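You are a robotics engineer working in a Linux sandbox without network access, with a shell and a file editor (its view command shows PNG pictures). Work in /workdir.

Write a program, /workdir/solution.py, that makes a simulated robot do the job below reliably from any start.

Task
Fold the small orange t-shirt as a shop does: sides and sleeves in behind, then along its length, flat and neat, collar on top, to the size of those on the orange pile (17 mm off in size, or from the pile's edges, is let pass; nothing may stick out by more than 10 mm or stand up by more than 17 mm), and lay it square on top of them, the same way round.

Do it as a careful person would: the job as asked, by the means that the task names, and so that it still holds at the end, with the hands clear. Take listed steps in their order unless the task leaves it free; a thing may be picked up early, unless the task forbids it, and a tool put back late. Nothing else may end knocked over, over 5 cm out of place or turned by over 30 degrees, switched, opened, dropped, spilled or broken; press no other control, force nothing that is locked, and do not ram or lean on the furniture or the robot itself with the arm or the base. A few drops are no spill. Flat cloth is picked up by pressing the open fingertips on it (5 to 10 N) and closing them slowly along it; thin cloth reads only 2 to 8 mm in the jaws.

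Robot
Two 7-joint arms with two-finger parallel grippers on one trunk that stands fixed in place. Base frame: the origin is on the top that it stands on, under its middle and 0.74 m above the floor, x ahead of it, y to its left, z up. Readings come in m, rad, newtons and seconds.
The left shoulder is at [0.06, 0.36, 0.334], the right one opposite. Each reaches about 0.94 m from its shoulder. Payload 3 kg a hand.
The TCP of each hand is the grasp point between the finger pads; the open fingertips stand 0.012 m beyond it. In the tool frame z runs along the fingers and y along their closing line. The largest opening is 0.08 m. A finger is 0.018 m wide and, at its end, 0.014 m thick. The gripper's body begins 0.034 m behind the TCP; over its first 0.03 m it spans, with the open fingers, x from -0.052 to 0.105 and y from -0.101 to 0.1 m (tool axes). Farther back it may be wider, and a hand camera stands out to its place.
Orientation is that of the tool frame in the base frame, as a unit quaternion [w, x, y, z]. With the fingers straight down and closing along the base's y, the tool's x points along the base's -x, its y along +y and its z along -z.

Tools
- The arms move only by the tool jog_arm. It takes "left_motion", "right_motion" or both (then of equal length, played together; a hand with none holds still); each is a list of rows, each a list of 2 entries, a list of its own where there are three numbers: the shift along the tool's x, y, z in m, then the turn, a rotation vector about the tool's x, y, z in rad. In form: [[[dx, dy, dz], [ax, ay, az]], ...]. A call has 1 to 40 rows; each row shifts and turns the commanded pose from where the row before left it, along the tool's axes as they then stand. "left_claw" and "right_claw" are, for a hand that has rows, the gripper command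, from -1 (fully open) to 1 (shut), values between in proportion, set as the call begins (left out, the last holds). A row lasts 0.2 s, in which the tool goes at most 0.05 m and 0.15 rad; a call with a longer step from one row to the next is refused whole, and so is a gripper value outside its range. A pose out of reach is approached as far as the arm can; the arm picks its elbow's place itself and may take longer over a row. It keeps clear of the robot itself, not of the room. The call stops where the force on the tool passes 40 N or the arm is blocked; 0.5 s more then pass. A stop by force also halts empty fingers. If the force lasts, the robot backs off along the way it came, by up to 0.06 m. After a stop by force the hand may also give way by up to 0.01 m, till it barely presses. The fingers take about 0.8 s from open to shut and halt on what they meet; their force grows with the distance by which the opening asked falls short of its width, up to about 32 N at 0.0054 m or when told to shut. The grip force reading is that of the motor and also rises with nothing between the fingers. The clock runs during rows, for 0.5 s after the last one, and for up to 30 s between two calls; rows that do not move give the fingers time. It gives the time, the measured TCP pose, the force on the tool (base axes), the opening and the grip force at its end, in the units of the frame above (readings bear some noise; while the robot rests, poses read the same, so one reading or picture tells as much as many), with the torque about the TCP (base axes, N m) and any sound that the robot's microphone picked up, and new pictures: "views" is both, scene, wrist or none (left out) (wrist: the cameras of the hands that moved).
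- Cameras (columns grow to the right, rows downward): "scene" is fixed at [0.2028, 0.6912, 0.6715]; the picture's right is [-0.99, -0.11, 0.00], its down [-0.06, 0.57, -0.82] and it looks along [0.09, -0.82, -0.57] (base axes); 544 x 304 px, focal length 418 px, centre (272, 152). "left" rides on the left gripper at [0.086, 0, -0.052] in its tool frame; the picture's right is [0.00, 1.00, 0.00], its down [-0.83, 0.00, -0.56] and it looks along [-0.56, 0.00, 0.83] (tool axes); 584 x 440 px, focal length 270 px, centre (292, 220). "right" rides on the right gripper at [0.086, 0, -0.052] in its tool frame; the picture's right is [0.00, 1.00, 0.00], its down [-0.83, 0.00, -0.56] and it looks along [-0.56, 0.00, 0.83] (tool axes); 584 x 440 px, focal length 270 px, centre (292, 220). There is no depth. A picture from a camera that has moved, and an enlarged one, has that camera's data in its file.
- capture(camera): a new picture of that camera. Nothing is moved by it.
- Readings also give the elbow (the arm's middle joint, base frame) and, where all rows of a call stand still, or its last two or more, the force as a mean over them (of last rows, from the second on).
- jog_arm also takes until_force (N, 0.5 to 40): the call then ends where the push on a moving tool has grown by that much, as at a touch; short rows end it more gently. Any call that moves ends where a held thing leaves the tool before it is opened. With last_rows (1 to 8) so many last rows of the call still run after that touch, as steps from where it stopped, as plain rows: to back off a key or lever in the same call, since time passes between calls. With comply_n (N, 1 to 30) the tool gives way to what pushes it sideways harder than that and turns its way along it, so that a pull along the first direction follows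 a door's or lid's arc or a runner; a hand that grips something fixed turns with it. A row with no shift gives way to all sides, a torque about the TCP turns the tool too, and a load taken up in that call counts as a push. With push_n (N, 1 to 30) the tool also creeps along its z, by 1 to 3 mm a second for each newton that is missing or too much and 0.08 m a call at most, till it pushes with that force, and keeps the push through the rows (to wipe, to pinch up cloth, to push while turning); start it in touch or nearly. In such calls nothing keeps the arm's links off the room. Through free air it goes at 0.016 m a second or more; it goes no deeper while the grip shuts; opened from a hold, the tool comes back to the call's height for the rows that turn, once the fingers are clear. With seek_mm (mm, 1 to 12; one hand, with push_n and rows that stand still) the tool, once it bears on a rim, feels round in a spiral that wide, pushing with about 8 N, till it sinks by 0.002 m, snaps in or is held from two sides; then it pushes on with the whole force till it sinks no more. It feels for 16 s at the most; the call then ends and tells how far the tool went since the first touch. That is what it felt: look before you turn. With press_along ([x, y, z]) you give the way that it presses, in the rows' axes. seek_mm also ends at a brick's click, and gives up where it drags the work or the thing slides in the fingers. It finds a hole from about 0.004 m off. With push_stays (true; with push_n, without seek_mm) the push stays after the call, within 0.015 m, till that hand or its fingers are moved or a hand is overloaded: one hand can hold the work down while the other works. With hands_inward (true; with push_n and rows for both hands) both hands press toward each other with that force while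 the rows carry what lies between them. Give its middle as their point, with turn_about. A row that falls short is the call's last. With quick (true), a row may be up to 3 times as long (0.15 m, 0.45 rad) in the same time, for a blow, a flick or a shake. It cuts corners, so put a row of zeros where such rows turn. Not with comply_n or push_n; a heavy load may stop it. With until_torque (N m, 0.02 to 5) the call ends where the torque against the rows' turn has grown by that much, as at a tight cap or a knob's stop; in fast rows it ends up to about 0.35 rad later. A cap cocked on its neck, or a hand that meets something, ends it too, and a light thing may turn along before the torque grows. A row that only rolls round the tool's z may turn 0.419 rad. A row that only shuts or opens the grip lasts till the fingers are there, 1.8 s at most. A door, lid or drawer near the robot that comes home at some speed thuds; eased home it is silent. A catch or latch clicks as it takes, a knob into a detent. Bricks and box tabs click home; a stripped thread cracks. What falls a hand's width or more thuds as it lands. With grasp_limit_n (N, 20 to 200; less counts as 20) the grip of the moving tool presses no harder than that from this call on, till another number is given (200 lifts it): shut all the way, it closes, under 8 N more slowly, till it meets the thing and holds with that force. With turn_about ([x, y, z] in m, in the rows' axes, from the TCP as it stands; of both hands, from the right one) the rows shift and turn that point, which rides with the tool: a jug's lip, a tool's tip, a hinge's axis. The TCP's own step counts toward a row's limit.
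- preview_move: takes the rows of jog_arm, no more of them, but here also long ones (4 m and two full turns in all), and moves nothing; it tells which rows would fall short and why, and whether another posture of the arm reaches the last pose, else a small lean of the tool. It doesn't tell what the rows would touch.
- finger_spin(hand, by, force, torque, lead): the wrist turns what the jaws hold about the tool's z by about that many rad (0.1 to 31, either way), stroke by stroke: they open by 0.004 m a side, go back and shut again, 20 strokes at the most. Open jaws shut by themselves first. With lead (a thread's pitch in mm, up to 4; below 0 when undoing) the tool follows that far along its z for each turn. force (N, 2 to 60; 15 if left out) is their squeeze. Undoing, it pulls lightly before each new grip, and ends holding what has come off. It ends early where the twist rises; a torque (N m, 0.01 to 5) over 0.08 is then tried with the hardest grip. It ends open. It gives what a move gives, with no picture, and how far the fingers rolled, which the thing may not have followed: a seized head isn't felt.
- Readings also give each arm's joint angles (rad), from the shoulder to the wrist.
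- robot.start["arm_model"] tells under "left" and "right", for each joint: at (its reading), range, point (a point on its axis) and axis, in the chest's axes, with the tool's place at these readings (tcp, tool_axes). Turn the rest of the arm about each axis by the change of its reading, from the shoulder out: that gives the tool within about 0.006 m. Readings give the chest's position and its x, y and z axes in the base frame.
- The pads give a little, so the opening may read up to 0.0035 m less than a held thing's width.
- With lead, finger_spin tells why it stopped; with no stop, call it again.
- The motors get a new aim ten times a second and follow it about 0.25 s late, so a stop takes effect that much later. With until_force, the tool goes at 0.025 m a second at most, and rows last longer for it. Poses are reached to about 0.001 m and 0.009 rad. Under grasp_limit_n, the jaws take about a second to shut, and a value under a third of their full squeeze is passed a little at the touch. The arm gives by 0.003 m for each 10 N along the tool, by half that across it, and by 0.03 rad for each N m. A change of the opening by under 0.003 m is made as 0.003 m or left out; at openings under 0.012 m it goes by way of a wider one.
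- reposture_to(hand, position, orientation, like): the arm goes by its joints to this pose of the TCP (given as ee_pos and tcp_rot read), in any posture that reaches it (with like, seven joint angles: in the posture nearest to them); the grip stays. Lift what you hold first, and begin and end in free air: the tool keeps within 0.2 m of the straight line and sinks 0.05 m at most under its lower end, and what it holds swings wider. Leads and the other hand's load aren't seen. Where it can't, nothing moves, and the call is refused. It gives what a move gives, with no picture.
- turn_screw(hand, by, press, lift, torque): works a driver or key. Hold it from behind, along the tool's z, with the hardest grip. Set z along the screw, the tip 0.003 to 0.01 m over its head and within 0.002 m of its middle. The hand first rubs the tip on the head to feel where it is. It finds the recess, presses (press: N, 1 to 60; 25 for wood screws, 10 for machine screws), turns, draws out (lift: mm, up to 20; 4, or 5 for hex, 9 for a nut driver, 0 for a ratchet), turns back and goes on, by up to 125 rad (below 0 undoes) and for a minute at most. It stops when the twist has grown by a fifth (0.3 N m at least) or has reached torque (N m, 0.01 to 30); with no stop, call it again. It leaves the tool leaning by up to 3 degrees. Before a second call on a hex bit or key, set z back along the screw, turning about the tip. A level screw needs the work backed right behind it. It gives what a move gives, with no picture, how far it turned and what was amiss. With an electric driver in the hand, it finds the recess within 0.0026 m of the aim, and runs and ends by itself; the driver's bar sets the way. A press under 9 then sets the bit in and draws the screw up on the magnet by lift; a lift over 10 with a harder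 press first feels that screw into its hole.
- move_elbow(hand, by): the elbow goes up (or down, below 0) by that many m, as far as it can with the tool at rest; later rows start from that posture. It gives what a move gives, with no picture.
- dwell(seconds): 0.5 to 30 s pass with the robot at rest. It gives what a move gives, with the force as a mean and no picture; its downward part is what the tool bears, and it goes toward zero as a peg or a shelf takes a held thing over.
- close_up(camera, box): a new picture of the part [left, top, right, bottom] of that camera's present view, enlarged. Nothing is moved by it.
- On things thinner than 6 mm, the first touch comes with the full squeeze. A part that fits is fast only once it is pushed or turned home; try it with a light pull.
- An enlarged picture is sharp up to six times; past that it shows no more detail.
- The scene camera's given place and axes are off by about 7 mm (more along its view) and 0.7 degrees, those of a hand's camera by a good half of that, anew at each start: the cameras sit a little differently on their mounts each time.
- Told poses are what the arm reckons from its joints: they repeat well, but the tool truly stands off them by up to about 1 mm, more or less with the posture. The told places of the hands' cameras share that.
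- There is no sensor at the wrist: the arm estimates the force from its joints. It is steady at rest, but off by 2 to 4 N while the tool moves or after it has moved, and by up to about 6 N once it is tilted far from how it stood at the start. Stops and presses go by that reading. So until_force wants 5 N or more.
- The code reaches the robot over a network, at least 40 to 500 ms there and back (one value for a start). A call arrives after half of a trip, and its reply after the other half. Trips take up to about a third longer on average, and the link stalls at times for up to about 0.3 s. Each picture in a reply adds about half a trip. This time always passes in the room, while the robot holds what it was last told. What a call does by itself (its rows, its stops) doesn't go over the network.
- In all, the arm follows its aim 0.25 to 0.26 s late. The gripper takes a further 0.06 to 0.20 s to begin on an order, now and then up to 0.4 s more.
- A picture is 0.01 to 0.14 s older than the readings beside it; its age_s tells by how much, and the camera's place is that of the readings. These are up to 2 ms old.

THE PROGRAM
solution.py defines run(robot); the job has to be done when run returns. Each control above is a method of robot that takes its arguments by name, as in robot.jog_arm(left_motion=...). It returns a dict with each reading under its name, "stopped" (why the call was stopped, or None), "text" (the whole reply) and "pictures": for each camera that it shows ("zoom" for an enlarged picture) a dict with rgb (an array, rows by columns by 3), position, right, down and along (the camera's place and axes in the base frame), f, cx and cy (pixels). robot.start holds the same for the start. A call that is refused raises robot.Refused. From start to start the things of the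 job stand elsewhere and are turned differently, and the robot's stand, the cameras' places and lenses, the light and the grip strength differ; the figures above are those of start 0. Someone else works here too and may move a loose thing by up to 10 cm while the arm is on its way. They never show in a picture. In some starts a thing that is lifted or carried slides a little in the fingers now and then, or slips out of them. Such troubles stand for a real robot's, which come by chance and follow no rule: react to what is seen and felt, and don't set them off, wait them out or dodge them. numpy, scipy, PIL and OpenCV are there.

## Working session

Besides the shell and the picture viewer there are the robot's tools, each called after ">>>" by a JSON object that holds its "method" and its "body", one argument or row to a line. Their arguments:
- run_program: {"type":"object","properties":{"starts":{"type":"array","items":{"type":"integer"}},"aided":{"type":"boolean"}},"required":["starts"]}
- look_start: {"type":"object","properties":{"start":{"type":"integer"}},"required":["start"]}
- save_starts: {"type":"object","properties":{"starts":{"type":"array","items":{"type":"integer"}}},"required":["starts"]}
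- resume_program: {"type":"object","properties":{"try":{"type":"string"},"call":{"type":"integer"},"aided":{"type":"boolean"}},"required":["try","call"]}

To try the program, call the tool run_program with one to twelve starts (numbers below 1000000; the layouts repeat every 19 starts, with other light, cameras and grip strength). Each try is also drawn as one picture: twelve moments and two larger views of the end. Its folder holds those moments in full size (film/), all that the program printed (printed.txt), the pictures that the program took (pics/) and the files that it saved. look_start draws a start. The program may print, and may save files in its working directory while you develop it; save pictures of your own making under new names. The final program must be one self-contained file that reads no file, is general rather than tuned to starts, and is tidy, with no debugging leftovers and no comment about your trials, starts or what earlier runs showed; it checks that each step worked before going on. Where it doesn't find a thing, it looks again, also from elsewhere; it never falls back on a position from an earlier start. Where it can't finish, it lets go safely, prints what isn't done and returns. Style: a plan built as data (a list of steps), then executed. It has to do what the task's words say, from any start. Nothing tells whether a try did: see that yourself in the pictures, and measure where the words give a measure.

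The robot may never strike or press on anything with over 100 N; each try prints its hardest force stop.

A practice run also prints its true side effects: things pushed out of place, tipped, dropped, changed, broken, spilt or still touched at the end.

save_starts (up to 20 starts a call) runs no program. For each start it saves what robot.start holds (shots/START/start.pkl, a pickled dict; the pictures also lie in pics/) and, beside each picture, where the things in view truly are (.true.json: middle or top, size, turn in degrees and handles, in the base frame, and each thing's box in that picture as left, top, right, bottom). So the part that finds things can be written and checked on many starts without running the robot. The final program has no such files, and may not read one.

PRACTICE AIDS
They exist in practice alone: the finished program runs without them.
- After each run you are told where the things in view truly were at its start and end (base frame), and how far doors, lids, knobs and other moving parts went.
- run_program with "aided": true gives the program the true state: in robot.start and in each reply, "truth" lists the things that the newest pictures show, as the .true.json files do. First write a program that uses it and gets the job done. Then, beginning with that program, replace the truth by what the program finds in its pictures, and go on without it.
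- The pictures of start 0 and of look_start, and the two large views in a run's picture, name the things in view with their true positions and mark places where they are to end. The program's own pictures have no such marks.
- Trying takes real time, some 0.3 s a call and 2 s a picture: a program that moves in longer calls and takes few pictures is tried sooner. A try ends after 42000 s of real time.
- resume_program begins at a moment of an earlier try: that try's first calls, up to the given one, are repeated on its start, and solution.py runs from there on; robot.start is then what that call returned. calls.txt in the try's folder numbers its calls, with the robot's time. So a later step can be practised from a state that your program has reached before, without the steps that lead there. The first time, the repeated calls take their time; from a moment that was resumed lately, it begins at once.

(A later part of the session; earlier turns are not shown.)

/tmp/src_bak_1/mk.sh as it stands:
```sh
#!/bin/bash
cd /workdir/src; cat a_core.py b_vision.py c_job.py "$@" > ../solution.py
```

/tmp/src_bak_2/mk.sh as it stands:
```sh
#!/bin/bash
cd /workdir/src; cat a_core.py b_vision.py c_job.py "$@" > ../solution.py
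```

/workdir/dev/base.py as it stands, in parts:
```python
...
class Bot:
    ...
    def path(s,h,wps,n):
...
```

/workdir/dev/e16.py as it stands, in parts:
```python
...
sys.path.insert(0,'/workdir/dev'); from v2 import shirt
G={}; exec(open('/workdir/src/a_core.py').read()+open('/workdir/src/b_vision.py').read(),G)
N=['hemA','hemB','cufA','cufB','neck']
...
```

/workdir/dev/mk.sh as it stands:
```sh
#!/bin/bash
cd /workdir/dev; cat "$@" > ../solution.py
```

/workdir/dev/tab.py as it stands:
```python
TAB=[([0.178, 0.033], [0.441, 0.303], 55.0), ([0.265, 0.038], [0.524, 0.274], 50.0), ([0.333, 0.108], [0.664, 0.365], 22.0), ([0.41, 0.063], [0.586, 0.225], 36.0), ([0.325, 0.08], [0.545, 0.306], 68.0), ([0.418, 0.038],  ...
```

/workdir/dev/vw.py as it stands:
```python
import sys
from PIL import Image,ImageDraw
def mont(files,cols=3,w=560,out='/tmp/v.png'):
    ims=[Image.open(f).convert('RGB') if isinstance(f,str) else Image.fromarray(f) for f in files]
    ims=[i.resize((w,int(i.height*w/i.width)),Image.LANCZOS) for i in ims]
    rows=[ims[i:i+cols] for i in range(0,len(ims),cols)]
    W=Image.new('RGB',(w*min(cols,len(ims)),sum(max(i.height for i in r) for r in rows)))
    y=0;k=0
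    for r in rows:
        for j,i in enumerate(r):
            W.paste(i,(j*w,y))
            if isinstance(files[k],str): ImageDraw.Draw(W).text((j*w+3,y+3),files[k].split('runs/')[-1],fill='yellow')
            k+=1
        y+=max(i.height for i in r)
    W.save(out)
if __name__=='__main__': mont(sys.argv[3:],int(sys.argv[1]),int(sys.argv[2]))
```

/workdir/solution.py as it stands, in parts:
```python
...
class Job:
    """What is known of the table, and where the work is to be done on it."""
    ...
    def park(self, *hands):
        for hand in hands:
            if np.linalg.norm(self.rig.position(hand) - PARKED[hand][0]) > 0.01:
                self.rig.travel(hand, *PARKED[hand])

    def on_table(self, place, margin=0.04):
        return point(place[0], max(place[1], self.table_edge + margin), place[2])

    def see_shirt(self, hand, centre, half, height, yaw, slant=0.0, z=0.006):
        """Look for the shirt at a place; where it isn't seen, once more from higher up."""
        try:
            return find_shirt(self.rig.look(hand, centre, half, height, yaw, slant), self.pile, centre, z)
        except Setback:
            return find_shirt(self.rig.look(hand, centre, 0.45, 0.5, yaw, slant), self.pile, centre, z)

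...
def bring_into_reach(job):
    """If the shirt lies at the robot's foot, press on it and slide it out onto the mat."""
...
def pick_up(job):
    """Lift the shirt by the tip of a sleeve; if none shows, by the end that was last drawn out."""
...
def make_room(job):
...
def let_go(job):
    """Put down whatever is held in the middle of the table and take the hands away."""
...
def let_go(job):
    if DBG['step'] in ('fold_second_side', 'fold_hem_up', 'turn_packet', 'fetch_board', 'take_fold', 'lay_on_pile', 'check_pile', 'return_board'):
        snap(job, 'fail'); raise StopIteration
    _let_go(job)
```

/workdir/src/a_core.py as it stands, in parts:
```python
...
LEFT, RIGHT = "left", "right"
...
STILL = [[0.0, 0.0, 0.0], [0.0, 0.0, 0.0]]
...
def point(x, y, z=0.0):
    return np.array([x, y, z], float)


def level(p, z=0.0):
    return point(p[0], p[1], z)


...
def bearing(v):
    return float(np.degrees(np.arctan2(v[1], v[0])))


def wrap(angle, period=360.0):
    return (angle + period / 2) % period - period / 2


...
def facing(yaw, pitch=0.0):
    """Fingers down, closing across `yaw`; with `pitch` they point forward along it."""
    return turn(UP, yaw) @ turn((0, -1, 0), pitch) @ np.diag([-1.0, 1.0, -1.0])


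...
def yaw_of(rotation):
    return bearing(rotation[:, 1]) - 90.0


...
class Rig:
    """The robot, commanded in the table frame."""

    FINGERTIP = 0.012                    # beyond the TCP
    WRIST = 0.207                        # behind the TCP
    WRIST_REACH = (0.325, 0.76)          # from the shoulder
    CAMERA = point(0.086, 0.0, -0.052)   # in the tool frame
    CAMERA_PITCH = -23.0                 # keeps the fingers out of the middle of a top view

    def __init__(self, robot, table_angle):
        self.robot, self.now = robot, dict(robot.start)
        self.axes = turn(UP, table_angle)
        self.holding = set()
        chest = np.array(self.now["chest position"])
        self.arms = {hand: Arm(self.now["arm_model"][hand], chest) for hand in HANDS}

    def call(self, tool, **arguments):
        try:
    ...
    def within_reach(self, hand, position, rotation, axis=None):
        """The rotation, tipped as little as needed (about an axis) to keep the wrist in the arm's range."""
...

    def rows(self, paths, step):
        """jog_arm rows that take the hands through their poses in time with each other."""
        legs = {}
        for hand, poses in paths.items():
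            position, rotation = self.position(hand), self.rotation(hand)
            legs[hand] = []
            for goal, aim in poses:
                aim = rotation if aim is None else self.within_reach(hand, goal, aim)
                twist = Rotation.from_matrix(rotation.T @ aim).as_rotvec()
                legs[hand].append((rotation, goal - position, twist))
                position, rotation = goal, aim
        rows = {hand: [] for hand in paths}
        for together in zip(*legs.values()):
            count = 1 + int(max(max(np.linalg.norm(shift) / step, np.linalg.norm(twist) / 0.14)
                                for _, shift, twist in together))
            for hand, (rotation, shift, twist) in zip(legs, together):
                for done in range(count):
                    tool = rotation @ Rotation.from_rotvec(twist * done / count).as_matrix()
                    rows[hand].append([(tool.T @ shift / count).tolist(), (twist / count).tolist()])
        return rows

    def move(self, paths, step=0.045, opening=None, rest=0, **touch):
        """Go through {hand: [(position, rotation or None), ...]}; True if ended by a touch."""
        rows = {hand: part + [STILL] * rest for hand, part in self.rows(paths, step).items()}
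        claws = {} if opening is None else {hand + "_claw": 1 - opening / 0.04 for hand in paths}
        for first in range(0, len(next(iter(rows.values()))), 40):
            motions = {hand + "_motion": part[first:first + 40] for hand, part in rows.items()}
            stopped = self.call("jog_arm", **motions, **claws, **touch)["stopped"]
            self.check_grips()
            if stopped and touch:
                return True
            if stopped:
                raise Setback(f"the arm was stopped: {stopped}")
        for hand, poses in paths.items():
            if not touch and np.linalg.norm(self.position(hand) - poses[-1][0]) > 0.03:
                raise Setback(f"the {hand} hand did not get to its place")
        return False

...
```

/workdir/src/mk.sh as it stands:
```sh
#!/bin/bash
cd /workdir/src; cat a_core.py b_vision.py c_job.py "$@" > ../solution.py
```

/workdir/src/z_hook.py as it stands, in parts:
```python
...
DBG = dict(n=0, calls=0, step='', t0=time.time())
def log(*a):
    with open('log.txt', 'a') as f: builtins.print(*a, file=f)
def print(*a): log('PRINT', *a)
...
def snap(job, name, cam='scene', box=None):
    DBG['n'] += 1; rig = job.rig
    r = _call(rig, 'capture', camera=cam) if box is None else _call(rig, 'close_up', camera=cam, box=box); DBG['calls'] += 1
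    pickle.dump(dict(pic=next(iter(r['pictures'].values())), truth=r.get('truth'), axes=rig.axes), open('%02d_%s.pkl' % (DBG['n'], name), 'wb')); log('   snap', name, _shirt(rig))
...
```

```bash
cd /workdir && python3 dev/v2.py 3 600 runs/045_start{1,4,7,9,13}/04* runs/045_start18/04*; ls runs/045_start4/film | head -20; cat src/t_hang.py src/t_shake.py
```

```text
00_0s.png
01_26s.png
02_51s.png
03_72s.png
04_100s.png
05_128s.png
06_160s.png
07_204s.png
08_254s.png
09_304s.png
10_377s.png
11_428s.png

def let_go(job): raise StopIteration
def hang(job):
    rig = job.rig; F = Frame(point(0.45, -0.27), 170)
    def pose(apart, dz, yr=0, yl=0):
        return {LEFT: (F.at(0.018, 0, 0.54 - dz), facing(-10 + yl)), RIGHT: (F.at(0.018 + apart, 0, 0.54), facing(-10 + yr))}
    first = pose(0.29, 0.095)
    rig.follow([{h: (level(0.7 * rig.position(h) + 0.3 * first[h][0], 0.18), None) for h in HANDS}, first], rest=3)
    for cfg in [(0.29, 0.095), (0.31, 0.095), (0.27, 0.095), (0.25, 0.095), (0.27, 0.065), (0.30, 0.065), (0.32, 0.065), (0.32, 0.035), (0.30, 0.035), (0.28, 0.035),
                (0.29, 0.095), (0.29, 0.095, 45), (0.29, 0.095, -45), (0.29, 0.065, -45), (0.29, 0.065, 45), (0.29, 0.065, 0, 40), (0.29, 0.065, 0, -40)]:
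        rig.follow([pose(*cfg)], step=0.012, rest=5)
        snap(job, 'h' + '_'.join(str(round(x * 1000 if abs(x) < 1 else x)) for x in cfg), 'scene', [130, 0, 450, 200])
        t = [x for x in _truth(rig) if x['name'].startswith('small')]
        if t:
            P = np.array(t[0]['own_corners'] + [t[0]['neck']]) @ rig.axes; a, b = F.local(P)
            log('   CFG', cfg, ' '.join('%s(%d,%d,%d)' % (n, 1000 * a[i], 1000 * b[i], 1000 * (0.54 - P[i, 2])) for i, n in enumerate(['h', 'h', 's', 's', 'n']) if 0.54 - P[i, 2] > 0.14))
    raise StopIteration
PLAN = [Step(s.name, _wrap(hang), s.again_from) if s.action.__name__ == 'lay_flat' else s for s in PLAN]
lay_flat = [s.action for s in PLAN if s.action.__name__ == 'hang'][0]

def depth(job, name):
    rig = job.rig; snap(job, name, 'scene', [130, 0, 450, 220])
    t = [x for x in _truth(rig) if x['name'].startswith('small')]
    if t: log('   DEPTH', name, (1000 * (rig.position(RIGHT)[2] - np.array(t[0]['own_corners'] + [t[0]['neck']])[:, 2])).astype(int), 'open', t[0]['lies_open'], 'grip', rig.now['right_grip_width'])
def run(robot):
    job = Job(robot); rig = job.rig
    x = [t for t in _truth(rig) if t['name'].startswith('small')][0]['centre'][0]
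    k = int(np.argmin(np.abs(np.array(XS) - x))); log('variant', k)
    survey(job)
    pv = [(10, 0, 0.007), (10, 8, 0.004), (6, 12, 0.007)]
    for n in range(6):
        force, roll, inset = pv[(k + n) % 3]; DBG['step'] = 'pick'
        shirt = find_heap(job) if n == 0 else shirt
        shirt = job.see_shirt(RIGHT, shirt.middle, 0.21, 0.35, 0, z=0.003)
        tip, way = shirt.cuffs()[0]; R = leaning(facing(closing_yaw(way, 0)), way, roll); p = tip - inset * way
        rig.move({RIGHT: [(p + 0.07 * UP, R)]}, opening=0.032); rig.move({RIGHT: [(p + 0.022 * UP, None)]}, step=0.02)
        rig.press([RIGHT], force); z0 = rig.position(RIGHT)[2]; rig.press([RIGHT], force, shut=True)
        log('   PINCH', (force, roll, inset), 'z %.4f %.4f' % (z0, rig.position(RIGHT)[2]), rig.now['right_grip_width'])
        if rig.now['right_grip_width'] > 0.0006: break
        rig.shift({RIGHT: [0.1 * UP]}); rig.shift({RIGHT: [0.02 * UP]}, opening=0.08)
    rig.holding.add(RIGHT)
    rig.move({RIGHT: [(level(tip, 0.1), None), (level(shirt.middle, 0.35), None), (point(0.27, -0.2, 0.6), facing(-50))]}, rest=3)
    depth(job, 'hang')
    sv = [('vert', 0.1 * UP), ('hor', 0.1 * heading(0)), ('diag', 0.1 * UP + 0.1 * heading(0)), ('vertbig', 0.145 * UP), ('horsmall', 0.06 * heading(0)), ('horbig', 0.145 * heading(0))]
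    for n in range(3):
        name, stroke = sv[(k + n) % 6]
        rig.shake([RIGHT], stroke, 4); depth(job, name)
    draw_out(job); DBG['step'] = 'trail'
    job.see_shirt(LEFT, point(0.35, -0.16), 0.2, 0.3, -55, slant=18)
    log('END real %.0f' % (time.time() - DBG['t0']))
```

View /tmp/v.png

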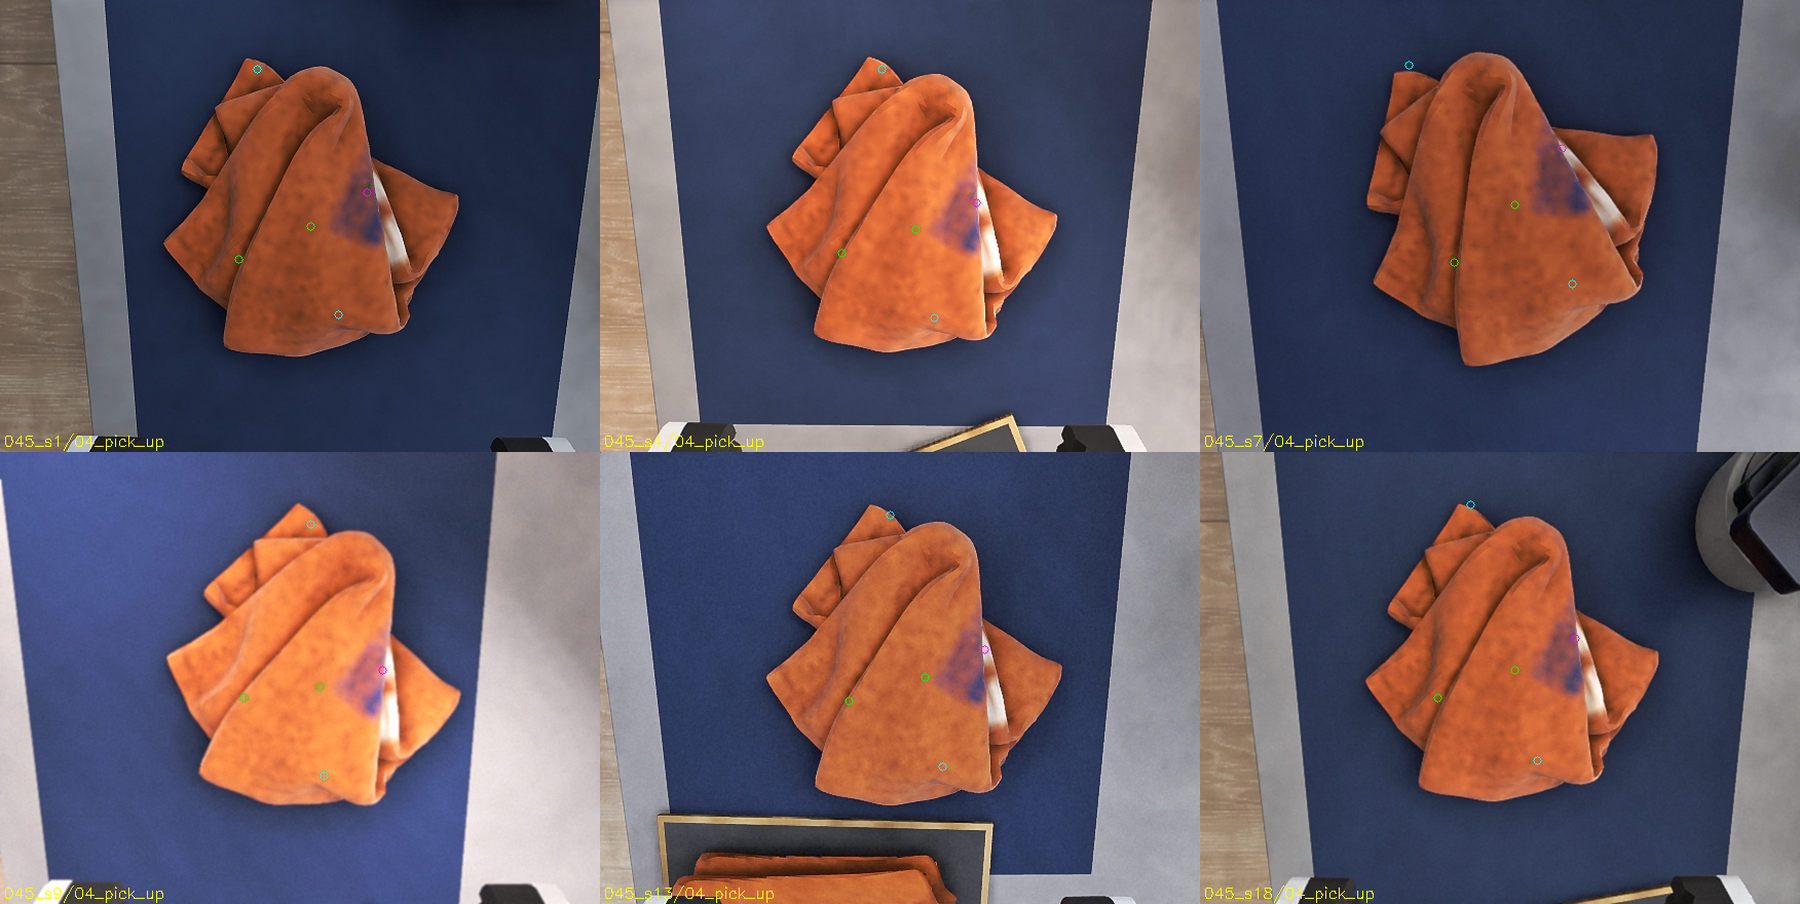

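```bash
cd /workdir && ls runs/045_start9/*flat* runs/045_start9/*fold_line* | tr '\n' ' '; python3 dev/v2.py 4 480 o 0.33 -0.21 0.26 0.005 runs/045_start9/13* runs/045_start9/18* runs/045_start9/*check_flat*.pkl runs/045_start7/12* runs/045_start7/13*
```

```text
runs/045_start9/13_take_fold_line.pkl runs/045_start9/18_take_fold_line.pkl runs/045_start9/19_check_flat.pkl runs/045_start9/20_take_fold_line.pkl runs/045_start9/21_check_flat.pkl runs/045_start9/22_take_fold_line.pkl runs/045_start9/23_check_flat.pkl runs/045_start9/24_take_fold_line.pkl runs/045_start9/25_check_flat.pkl runs/045_start9/26_take_fold_line.pkl runs/045_start9/27_check_flat.pkl runs/045_start9/28_take_fold_line.pkl runs/045_start9/29_check_flat.pkl runs/045_start9/30_take_fold_line.pkl runs/045_start9/31_check_flat.pkl 
```

View /tmp/v.png

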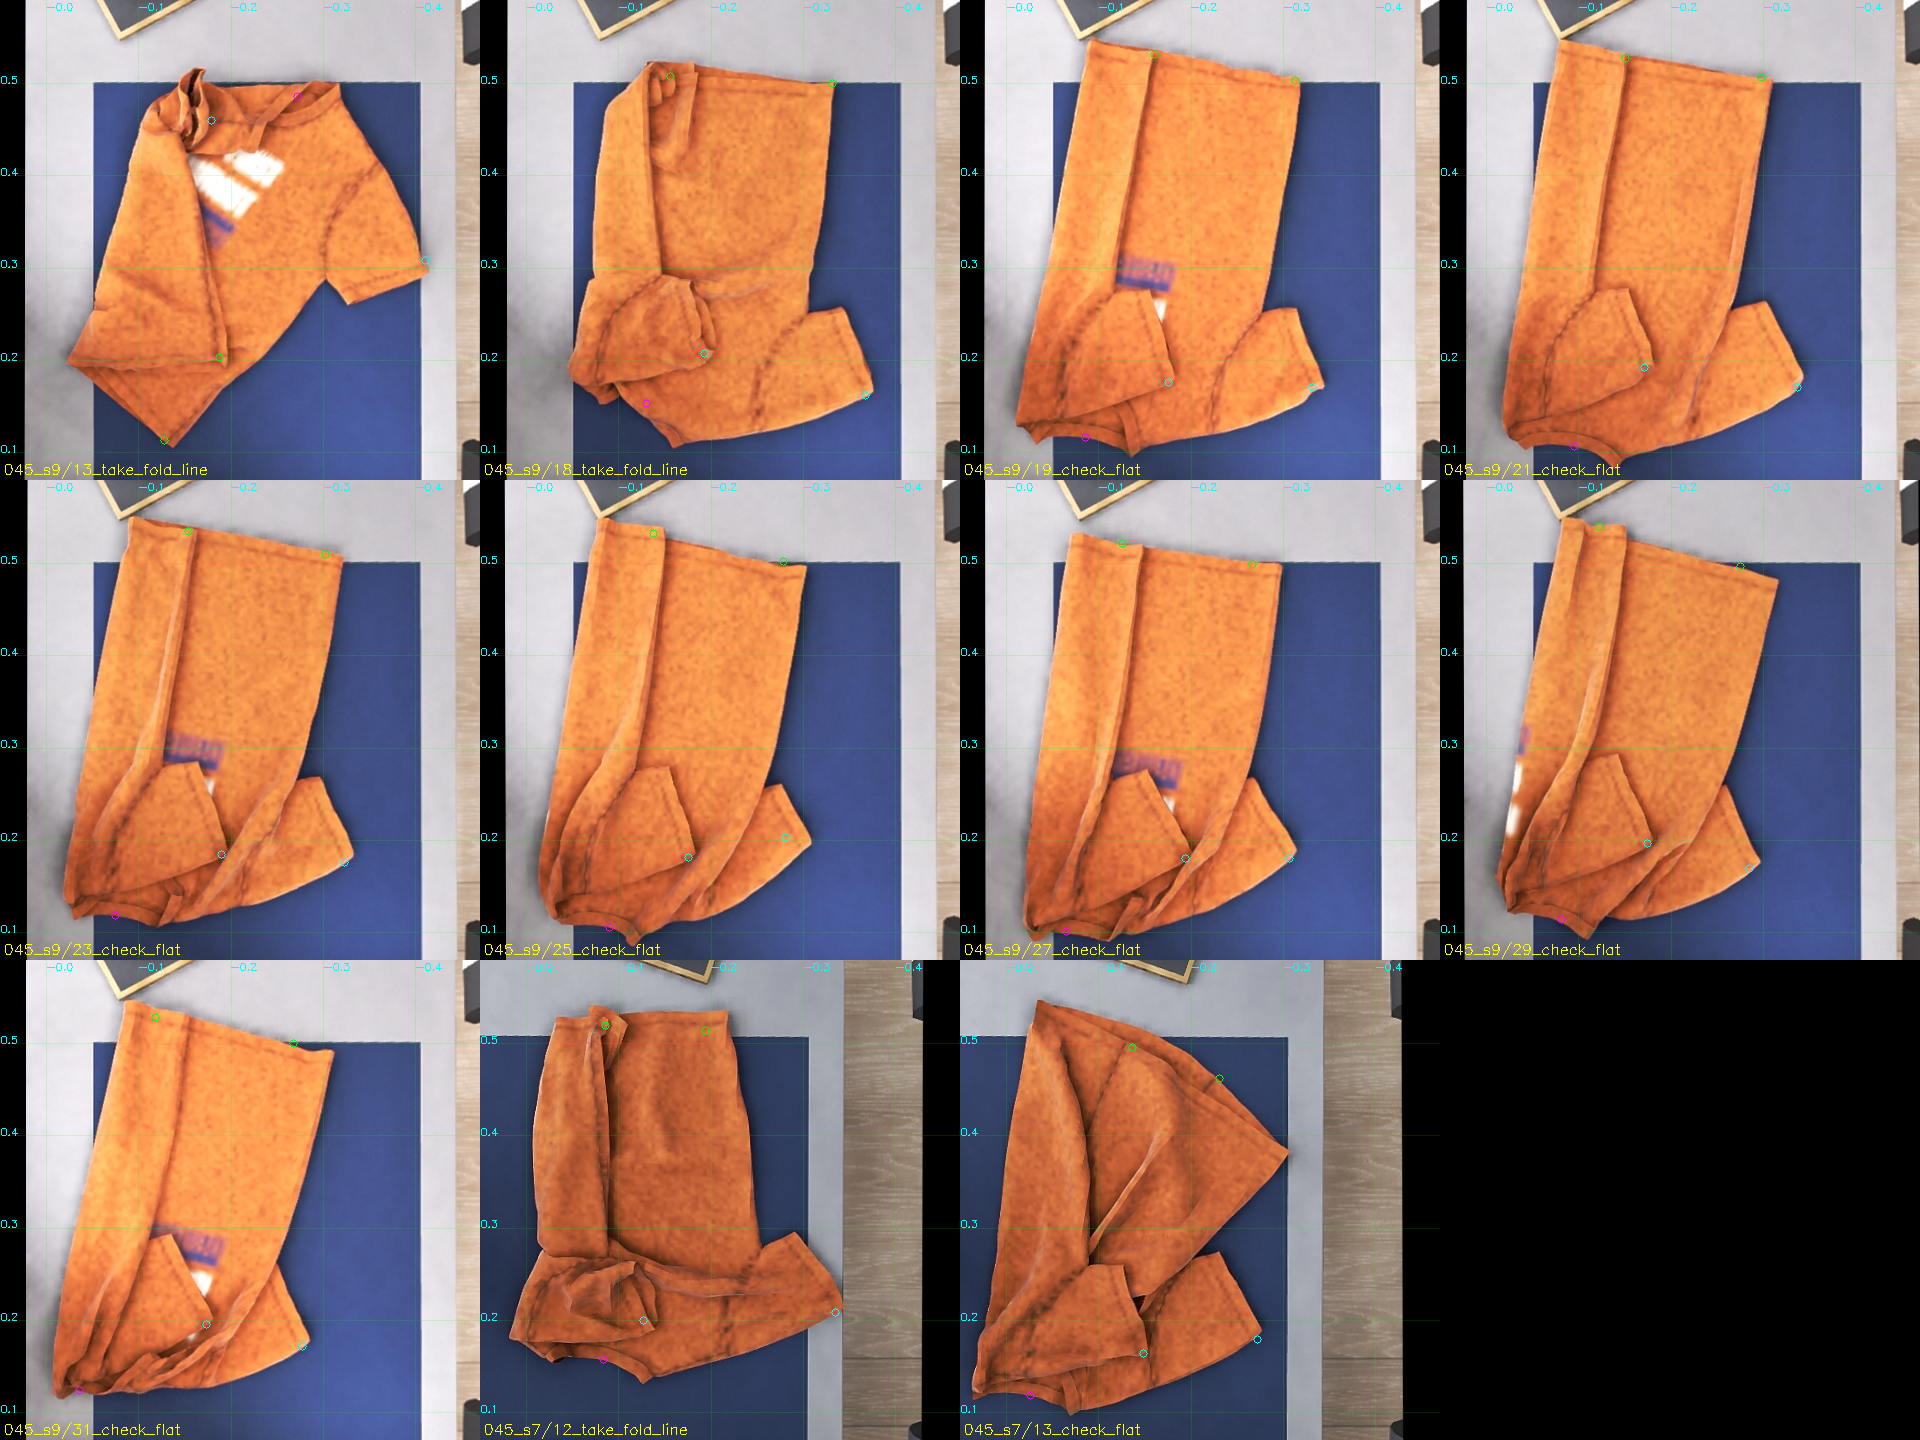

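```bash
cd /workdir && ls runs/045_start4/*.pkl | tail -12 | tr '\n' ' '; python3 dev/v2.py 3 640 o 0.32 -0.21 0.26 0.005 runs/045_start4/16* runs/045_start4/*check_flat*.pkl runs/045_start4/*hem_up*.pkl runs/045_start9/19*; tail -8 runs/045_start4/poses.txt | cut -c1-260
```

```text
runs/045_start4/12_pick_up.pkl runs/045_start4/13_pick_up.pkl runs/045_start4/14_take_hem_corner.pkl runs/045_start4/15_take_other_sleeve.pkl runs/045_start4/16_take_fold_line.pkl runs/045_start4/17_check_flat.pkl runs/045_start4/18_take_fold_line.pkl runs/045_start4/19_check_flat.pkl runs/045_start4/20_take_fold_line.pkl runs/045_start4/21_check_flat.pkl runs/045_start4/22_fold_hem_up.pkl runs/045_start4/23_fail.pkl 178 fold_hem_up jog_arm L [ 0.482 -0.208  0.072] [-0.07  0.32  0.39  2.49 -0.07  0.41 -0.45] w 0.0481 F [ 0.4 -1.8  0.3] R [ 0.477 -0.351  0.072] [ 0.68  0.82  0.04  1.49 -0.04  0.93 -1.59] w 0.0475 F [ 0.9 -0.6 -0.2]
179 fold_hem_up jog_arm L [ 0.482 -0.209  0.021] [ 0.    0.47  0.3   2.45 -0.15  0.3  -0.4 ] w 0.0481 F [-0.5  0.3  1. ] R [ 0.478 -0.35   0.021] [ 0.67  0.93  0.04  1.46 -0.05  0.86 -1.59] w 0.0477 F [0.7 0.  0.5]
180 fold_hem_up jog_arm L [ 0.482 -0.208  0.018] [ 0.    0.48  0.3   2.45 -0.15  0.29 -0.39] w 0.0481 F [ 0.2 -0.2  0.3] R [ 0.478 -0.35   0.017] [ 0.67  0.94  0.04  1.45 -0.05  0.86 -1.58] w 0.0475 F [ 0.2 -0.6  2.5]
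181 fold_hem_up jog_arm L [ 0.482 -0.21   0.015] [ 0.01  0.48  0.29  2.45 -0.16  0.28 -0.39] w 0.0034 F [ 0.8 -2.2  5.5] R [ 0.478 -0.351  0.015] [ 0.67  0.93  0.04  1.46 -0.05  0.84 -1.59] w 0.0027 F [-1.  -1.1  6. ]
182 fold_hem_up jog_arm L [ 0.205 -0.2    0.038] [ 0.53  0.36  0.36  2.59 -0.56  0.24  0.6 ] w 0.0034 F [-0.2 -1.6  1.5] R [ 0.2   -0.342  0.039] [ 0.63  0.31  0.03  2.64 -0.07  0.18 -1.59] w 0.0025 F [-1.3  1.5  0.8]
183 fold_hem_up jog_arm L [ 0.205 -0.2    0.038] [ 0.53  0.36  0.36  2.59 -0.56  0.24  0.6 ] w 0.0264 F [-0.3 -1.7  1.2] R [ 0.2   -0.342  0.04 ] [ 0.63  0.31  0.03  2.64 -0.07  0.19 -1.59] w 0.0255 F [-1.   0.3  0.6]
184 fold_hem_up jog_arm L [ 0.17  -0.198  0.099] [-0.03  0.31  1.01  2.6  -0.62  0.46  0.71] w 0.0264 F [ 0.7 -0.3 -1.7] R [ 0.166 -0.341  0.1  ] [ 0.59  0.04  0.08  2.79 -0.02  0.32 -1.63] w 0.0255 F [ 0.7 -1.3  0.7]
185 fold_hem_up jog_arm L [ 0.17  -0.198  0.109] [-0.09  0.28  1.08  2.61 -0.56  0.47  0.67] w 0.08 F [-0.4 -0.8 -1.6] R [ 0.166 -0.341  0.135] [-1.15  0.4   1.67  2.74 -0.77  0.59 -1.11] w 0.08 F [ 1.5 -0.9 -0.6]
```

View /tmp/v.png

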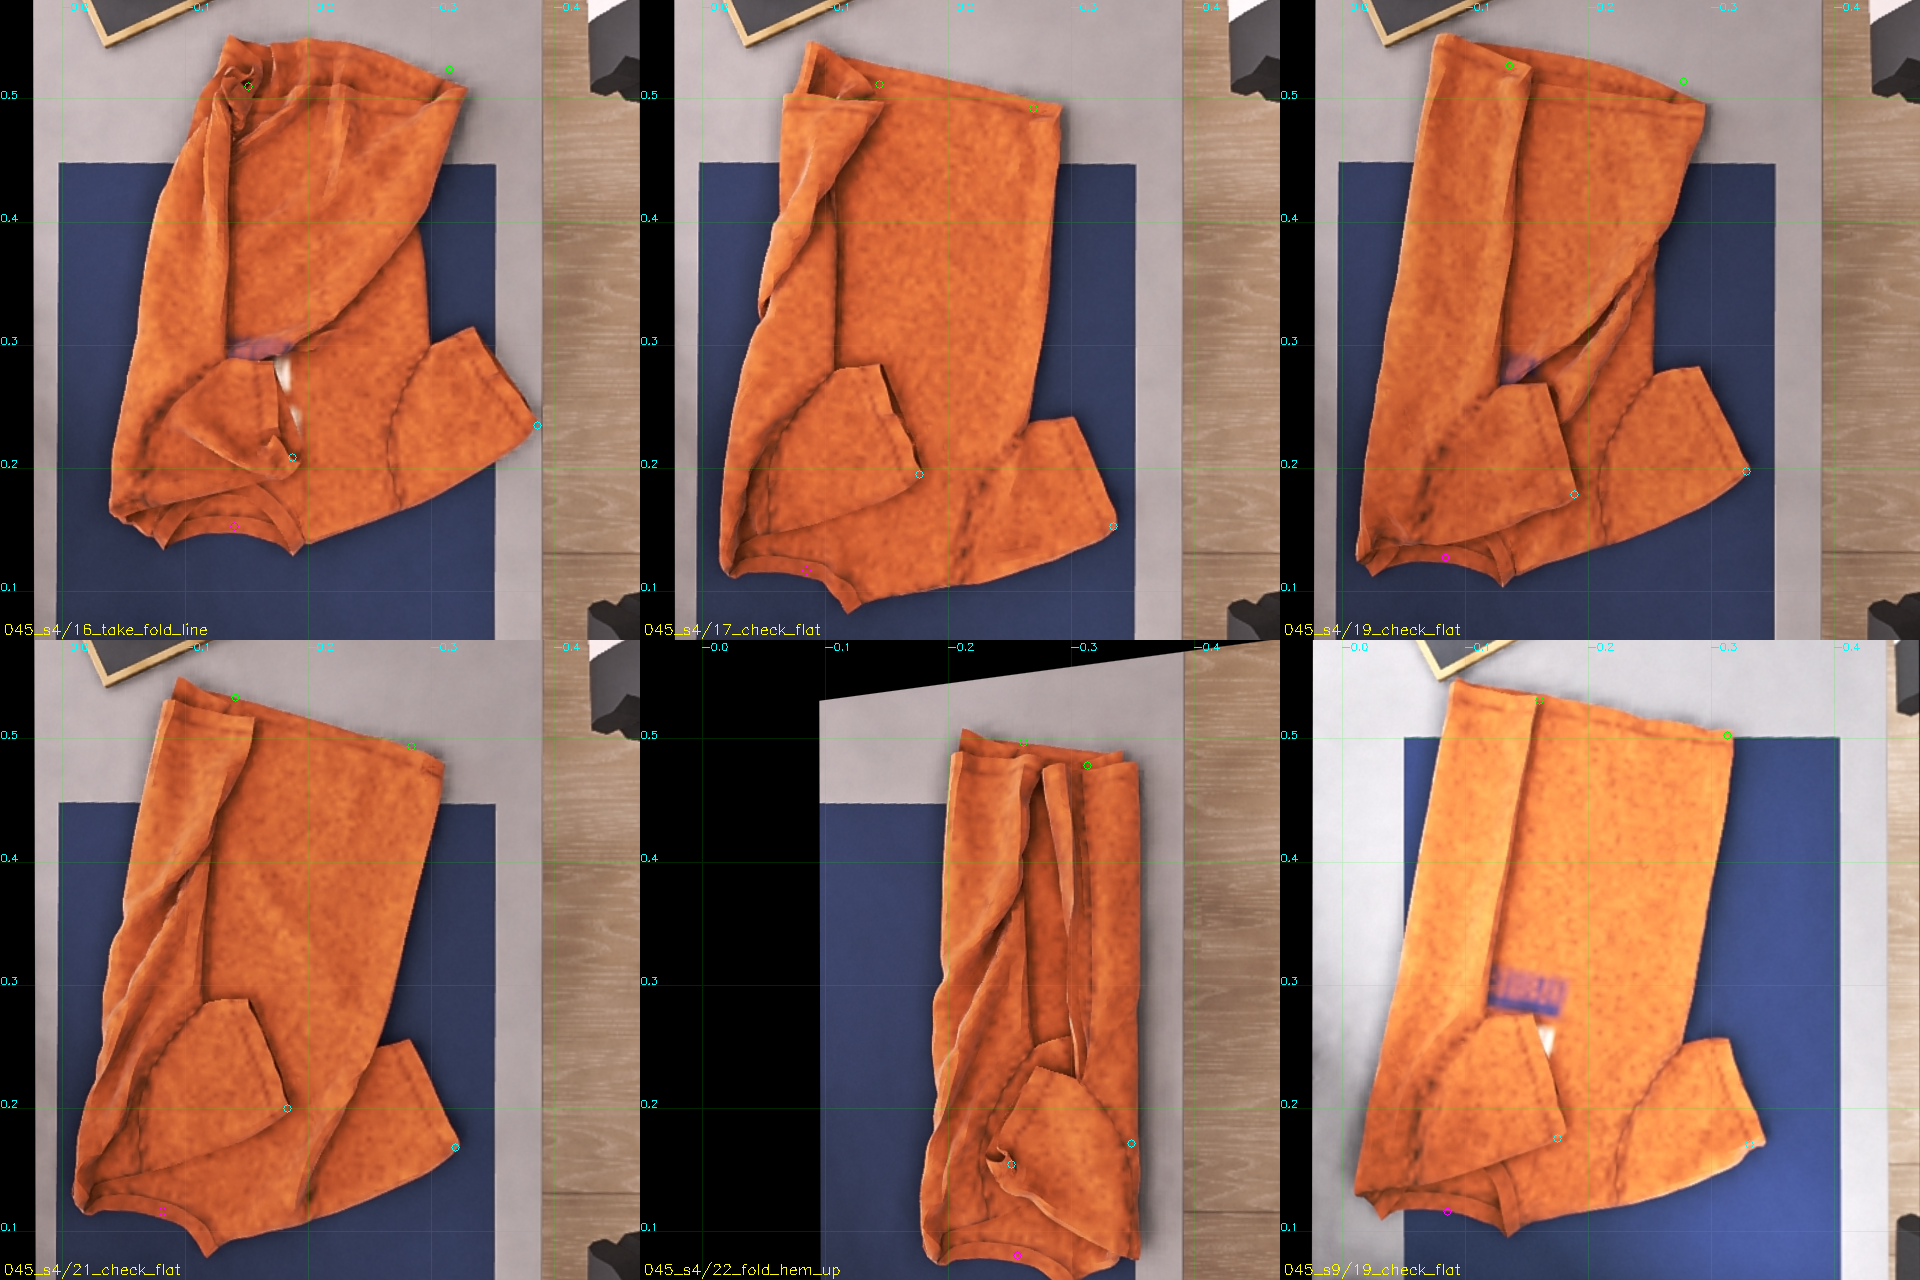

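```bash
cd /workdir && python3 - <<'E'
p='src/a_core.py'; s=open(p).read()
old=s[s.index("    def rows(self, paths, step):"):s.index("        for first in range(0, len(next(iter(rows.values()))), 40):")]
new='''    def rows(self, paths, step, calm):
        """jog_arm rows that take the hands through their poses in time with each other.

        With `calm` the way is averaged over one swing of the hanging shirt, which keeps it from swinging.
        """
        tracks = {hand: [(self.position(hand), self.rotation(hand))] for hand in paths}
        for goals in zip(*paths.values()):
            legs = {}
            for hand, (goal, aim) in zip(paths, goals):
                position, rotation = tracks[hand][-1]
                aim = rotation if aim is None else self.within_reach(hand, goal, aim)
                legs[hand] = position, rotation, goal - position, Rotation.from_matrix(rotation.T @ aim).as_rotvec()
            count = 1 + int(max(max(np.linalg.norm(shift) / step, np.linalg.norm(twist) / 0.14)
                                for _, _, shift, twist in legs.values()))
            for hand, (position, rotation, shift, twist) in legs.items():
                tracks[hand] += [(position + part * shift, rotation @ Rotation.from_rotvec(part * twist).as_matrix())
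                                 for part in np.arange(1, count + 1) / count]
        rows = {}
        for hand, track in tracks.items():
            if calm:
                track = track[:1] * (self.SWING // 2) + track + track[-1:] * (self.SWING // 2)
            positions, rotations = map(np.array, zip(*track))
            if calm:
                positions = ndimage.uniform_filter1d(positions, self.SWING, axis=0, mode="nearest")
            rows[hand] = [[(tool.T @ shift).tolist(), Rotation.from_matrix(tool.T @ after).as_rotvec().tolist()]
                          for shift, tool, after in zip(np.diff(positions, axis=0), rotations, rotations[1:])]
        return rows

    def move(self, paths, step=0.045, opening=None, rest=0, calm=False, **touch):
        """Go through {hand: [(position, rotation or None), ...]}; True if ended by a touch."""
        rows = {hand: part + [STILL] * rest for hand, part in self.rows(paths, step, calm).items()}
        claws = {} if opening is None else {hand + "_claw": max(1 - opening / 0.04, -1) for hand in paths}
'''
s=s.replace(old,new)
s=s.replace('''    CAMERA_PITCH = -23.0                 # keeps the fingers out of the middle of a top view
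''','''    CAMERA_PITCH = -23.0                 # keeps the fingers out of the middle of a top view
    SWING = 6                            # rows in which the hanging shirt swings to and fro
''')
open(p,'w').write(s)
E
python3 - <<'E'
import numpy as np
from scipy import ndimage
t=np.r_[[0]*3,np.arange(5),[4]*3].astype(float); print(ndimage.uniform_filter1d(t,6,mode='nearest'))
E
cat > src/t_draw.py <<'E'

def where(job, name):
    rig = job.rig; snap(job, name, 'scene', [100, 0, 500, 260])
def run(robot):
    job = Job(robot); rig = job.rig
    for f in (survey, bring_into_reach):
        f(job)
    _pc = rig.pinch_corner; W = {}
    def pc(hand, tip, way, yaw): W['way'] = bearing(way); _pc(hand, tip, way, yaw); W['yaw'] = yaw_of(rig.rotation(hand))
    rig.pinch_corner = pc
    try: pick_up(job)
    except Setback as e: log('pick failed', e); let_go(job); bring_into_reach(job); pick_up(job)
    make_room(job); log('   way %.0f yaw %.0f' % (W['way'], wrap(W['yaw'])))
    k = int(abs(rig.now['left_ee_pos'][0] * 0 + robot.start['left_ee_pos'][0]) * 1e4) % 2
    end = job.on_table(point(0.1, -0.35, 0.19))
    for n, yaw in enumerate((-50, -50, 40, 40, -140, -140)):
        fast = (n + k) % 2; DBG['step'] = 'draw_%d_%s' % (yaw, 'fast' if fast else 'slow'); R = facing(yaw)
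        start = point(0.54, -0.09, 0.60 if fast else 0.575)
        try:
            up = [] if n == 0 else [(point(0.25, -0.25, 0.45), None), (point(0.3, -0.2, 0.6), None)]
            rig.move({RIGHT: up + [(start, R)]}, calm=True, rest=2)
            where(job, 'hang')
            prof = ((0.2, 0.06), (0.4, 0.16), (0.6, 0.32), (0.8, 0.6), (1, 1)) if not fast else ((0.25, 0.1), (0.5, 0.3), (0.75, 0.6), (1, 1))
            rig.move({RIGHT: [(level(start + a * (end - start), start[2] + b * (end - start)[2]), R) for a, b in prof]}, step=0.049 if fast else 0.025, calm=not fast)
            job.see_shirt(LEFT, point(0.38, -0.17), 0.2, 0.3, -59, slant=18); job.park(LEFT)
        except Setback as e: log('failed', e)
    log('END real %.0f' % (time.time() - DBG['t0']))
E
src/mk.sh z_hook.py t_draw.py; python3 -c "exec(open('solution.py').read())"; grep -n "TAB\b" -m2 dev/tab.py; python3 - <<'E'
import sys; sys.path.insert(0,'/workdir/dev'); from tab import TAB
import numpy as np
c,s=np.cos(np.pi/4),np.sin(np.pi/4)
for k,v in (TAB.items() if isinstance(TAB,dict) else enumerate(TAB)):
    f=lambda p:(round(c*p[0]+s*p[1],2),round(-s*p[0]+c*p[1],2))
    print(k,f(v[0]),f(v[1]),v[2]+45)
E
```

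```text
[0.         0.         0.16666667 0.5        1.         1.66666667
 2.33333333 3.         3.5        3.83333333 4.        ]
1:TAB=[([0.178, 0.033], [0.441, 0.303], 55.0), ([0.265, 0.038], [0.524, 0.274], 50.0), ([0.333, 0.108], [0.664, 0.365], 22.0), ([0.41, 0.063], [0.586, 0.225], 36.0), ([0.325, 0.08], [0.545, 0.306], 68.0), ([0.418, 0.038], [0.725, 0.3], 64.0), ([0.281, 0.017], [0.557, 0.267], 57.0), ([0.294, 0.146], [0.53, 0.407], 26.0), ([0.315, 0.054], [0.489, 0.226], 54.0), ([0.322, 0.066], [0.583, 0.307], 73.0), ([0.467, 0.026], [0.586, 0.249], 36.0), ([0.405, 0.122], [0.627, 0.384], 59.0), ([0.2, 0.043], [0.481, 0.309], 54.0), ([0.351, 0.061], [0.565, 0.166], 43.0), ([0.248, 0.156], [0.503, 0.289], 59.0), ([0.289, 0.151], [0.554, 0.421], 65.0), ([0.389, 0.03], [0.638, 0.24], 44.0), ([0.276, 0.008], [0.617, 0.247], 27.0), ([0.213, -0.051], [0.415, 0.191], 56.0)]
0 (np.float64(0.15), np.float64(-0.1)) (np.float64(0.53), np.float64(-0.1)) 100.0
1 (np.float64(0.21), np.float64(-0.16)) (np.float64(0.56), np.float64(-0.18)) 95.0
2 (np.float64(0.31), np.float64(-0.16)) (np.float64(0.73), np.float64(-0.21)) 67.0
3 (np.float64(0.33), np.float64(-0.25)) (np.float64(0.57), np.float64(-0.26)) 81.0
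4 (np.float64(0.29), np.float64(-0.17)) (np.float64(0.6), np.float64(-0.17)) 113.0
5 (np.float64(0.32), np.float64(-0.27)) (np.float64(0.72), np.float64(-0.3)) 109.0
6 (np.float64(0.21), np.float64(-0.19)) (np.float64(0.58), np.float64(-0.21)) 102.0
7 (np.float64(0.31), np.float64(-0.1)) (np.float64(0.66), np.float64(-0.09)) 71.0
8 (np.float64(0.26), np.float64(-0.18)) (np.float64(0.51), np.float64(-0.19)) 99.0
9 (np.float64(0.27), np.float64(-0.18)) (np.float64(0.63), np.float64(-0.2)) 118.0
10 (np.float64(0.35), np.float64(-0.31)) (np.float64(0.59), np.float64(-0.24)) 81.0
11 (np.float64(0.37), np.float64(-0.2)) (np.float64(0.71), np.float64(-0.17)) 104.0
12 (np.float64(0.17), np.float64(-0.11)) (np.float64(0.56), np.float64(-0.12)) 99.0
13 (np.float64(0.29), np.float64(-0.21)) (np.float64(0.52), np.float64(-0.28)) 88.0
14 (np.float64(0.29), np.float64(-0.07)) (np.float64(0.56), np.float64(-0.15)) 104.0
15 (np.float64(0.31), np.float64(-0.1)) (np.float64(0.69), np.float64(-0.09)) 110.0
16 (np.float64(0.3), np.float64(-0.25)) (np.float64(0.62), np.float64(-0.28)) 89.0
17 (np.float64(0.2), np.float64(-0.19)) (np.float64(0.61), np.float64(-0.26)) 72.0
18 (np.float64(0.11), np.float64(-0.19)) (np.float64(0.43), np.float64(-0.16)) 101.0
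```

```bash
cd /workdir && sed -i 's/(point(0.3, -0.2, 0.6), None)\]/(point(0.3, -0.2, 0.6), facing(-50))]/' src/t_draw.py && src/mk.sh z_hook.py t_draw.py
```

```text
(no output)
```

>>> {"method": "run_program", "body": {
  "starts": [3,7,9,13,17,18],
  "aided": true
}}

```text
start 3: the program ran to its end; ended at 152 s after 57 calls; force stops 0; side effects: kt board was pushed out of place; kt tee is still touched; picture: runs/046_start3/film.png
truly, at the start (base frame, m): small orange t-shirt middle [0.41, 0.063, 0.022], its own corners (two of the hem, then the upper outer ends) [[0.465, 0.068, 0.003], [0.404, 0.059, 0.002], [0.401, 0.133, 0.001], [0.411, -0.06, 0.002]], the middle of its top edge [0.355, 0.046, 0.002], 21% lying open; folded orange t-shirt middle [0.593, 0.224, 0.037], turned 37.0 degrees; folded orange t-shirt middle [0.588, 0.234, 0.016], turned 35.0 degrees; shirt board middle [0.586, 0.225, 0.003], turned 36.0 degrees
truly, at the end (base frame, m): small orange t-shirt middle [0.443, 0.31, 0.28], its own corners (two of the hem, then the upper outer ends) [[0.483, 0.313, 0.212], [0.453, 0.261, 0.051], [0.431, 0.362, 0.087], [0.437, 0.306, 0.57]], the middle of its top edge [0.355, 0.319, 0.319], 14% lying open

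start 7: the program ran to its end; ended at 158 s after 57 calls; force stops 0; side effects: kt board was pushed out of place; kt tee is still touched; picture: runs/046_start7/film.png
truly, at the start (base frame, m): small orange t-shirt middle [0.294, 0.146, 0.022], its own corners (two of the hem, then the upper outer ends) [[0.35, 0.141, 0.003], [0.288, 0.143, 0.002], [0.298, 0.216, 0.001], [0.274, 0.025, 0.002]], the middle of its top edge [0.237, 0.139, 0.002], 22% lying open; folded orange t-shirt middle [0.537, 0.405, 0.037], turned 27.0 degrees; folded orange t-shirt middle [0.529, 0.41, 0.016], turned 24.0 degrees; shirt board middle [0.53, 0.407, 0.003], turned 26.0 degrees
truly, at the end (base frame, m): small orange t-shirt middle [0.433, 0.31, 0.406], its own corners (two of the hem, then the upper outer ends) [[0.478, 0.303, 0.417], [0.476, 0.345, 0.265], [0.366, 0.328, 0.214], [0.435, 0.303, 0.59]], the middle of its top edge [0.395, 0.285, 0.34], 12% lying open; folded orange t-shirt middle [0.584, 0.429, 0.037], turned 28.0 degrees; folded orange t-shirt middle [0.577, 0.434, 0.016], turned 25.0 degrees; shirt board middle [0.578, 0.431, 0.003], turned 27.0 degrees

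start 9: the program ran to its end; ended at 147 s after 57 calls; force stops 1, the hardest at 53 N; side effects: kt board was pushed out of place; picture: runs/046_start9/film.png
truly, at the start (base frame, m): small orange t-shirt middle [0.322, 0.066, 0.022], its own corners (two of the hem, then the upper outer ends) [[0.364, 0.03, 0.003], [0.315, 0.067, 0.002], [0.364, 0.122, 0.001], [0.236, -0.023, 0.002]], the middle of its top edge [0.27, 0.093, 0.002], 22% lying open; folded orange t-shirt middle [0.589, 0.31, 0.037], turned 74.0 degrees; folded orange t-shirt middle [0.582, 0.311, 0.016], turned 71.0 degrees; shirt board middle [0.583, 0.307, 0.003], turned 73.0 degrees
truly, at the end (base frame, m): small orange t-shirt middle [0.32, 0.064, 0.021], its own corners (two of the hem, then the upper outer ends) [[0.364, 0.028, 0.003], [0.314, 0.067, 0.002], [0.364, 0.122, 0.001], [0.232, -0.022, 0.001]], the middle of its top edge [0.27, 0.093, 0.002], 22% lying open; folded orange t-shirt middle [0.618, 0.405, 0.037], turned 75.0 degrees; folded orange t-shirt middle [0.61, 0.406, 0.016], turned 72.0 degrees; shirt board middle [0.611, 0.402, 0.003], turned 74.0 degrees

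start 13: the program ran to its end; ended at 141 s after 57 calls; force stops 0; side effects: kt board was pushed out of place; kt tee is still touched; picture: runs/046_start13/film.png
truly, at the start (base frame, m): small orange t-shirt middle [0.351, 0.061, 0.022], its own corners (two of the hem, then the upper outer ends) [[0.399, 0.032, 0.003], [0.344, 0.061, 0.002], [0.384, 0.123, 0.001], [0.28, -0.04, 0.002]], the middle of its top edge [0.296, 0.079, 0.002], 22% lying open; folded orange t-shirt middle [0.572, 0.166, 0.037], turned 45.0 degrees; folded orange t-shirt middle [0.563, 0.171, 0.016], turned 42.0 degrees; shirt board middle [0.565, 0.166, 0.003], turned 43.0 degrees
truly, at the end (base frame, m): small orange t-shirt middle [0.441, 0.309, 0.28], its own corners (two of the hem, then the upper outer ends) [[0.453, 0.356, 0.212], [0.459, 0.256, 0.051], [0.401, 0.363, 0.088], [0.437, 0.305, 0.571]], the middle of its top edge [0.386, 0.259, 0.318], 15% lying open

start 17: the program ran to its end; ended at 148 s after 57 calls; force stops 0; side effects: kt board was pushed out of place; kt tee is still touched; picture: runs/046_start17/film.png
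truly, at the start (base frame, m): small orange t-shirt middle [0.276, 0.008, 0.022], its own corners (two of the hem, then the upper outer ends) [[0.331, -0.005, 0.003], [0.27, 0.006, 0.002], [0.288, 0.077, 0.001], [0.241, -0.11, 0.002]], the middle of its top edge [0.219, 0.008, 0.002], 22% lying open; folded orange t-shirt middle [0.623, 0.245, 0.037], turned 28.0 degrees; folded orange t-shirt middle [0.616, 0.251, 0.016], turned 25.0 degrees; shirt board middle [0.617, 0.247, 0.003], turned 27.0 degrees
truly, at the end (base frame, m): small orange t-shirt middle [0.442, 0.306, 0.27], its own corners (two of the hem, then the upper outer ends) [[0.434, 0.306, 0.199], [0.442, 0.269, 0.041], [0.451, 0.352, 0.077], [0.433, 0.306, 0.562]], the middle of its top edge [0.38, 0.313, 0.308], 12% lying open

start 18: the program ran to its end; ended at 206 s after 90 calls; force stops 0; side effects: kt board was pushed out of place; kt tee is still touched; picture: runs/046_start18/film.png
truly, at the start (base frame, m): small orange t-shirt middle [0.213, -0.051, 0.022], its own corners (two of the hem, then the upper outer ends) [[0.262, -0.078, 0.003], [0.206, -0.051, 0.002], [0.243, 0.012, 0.001], [0.147, -0.155, 0.002]], the middle of its top edge [0.157, -0.035, 0.002], 22% lying open; folded orange t-shirt middle [0.422, 0.192, 0.037], turned 57.0 degrees; shirt board middle [0.415, 0.191, 0.003], turned 56.0 degrees
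truly, at the end (base frame, m): small orange t-shirt middle [0.434, 0.305, 0.409], its own corners (two of the hem, then the upper outer ends) [[0.48, 0.269, 0.229], [0.387, 0.267, 0.328], [0.475, 0.287, 0.47], [0.385, 0.303, 0.267]], the middle of its top edge [0.445, 0.363, 0.408], 12% lying open; folded orange t-shirt middle [0.554, 0.4, 0.037], turned 59.0 degrees; folded orange t-shirt middle [0.538, 0.398, 0.016], turned 56.0 degrees; shirt board middle [0.547, 0.399, 0.003], turned 58.0 degrees
```

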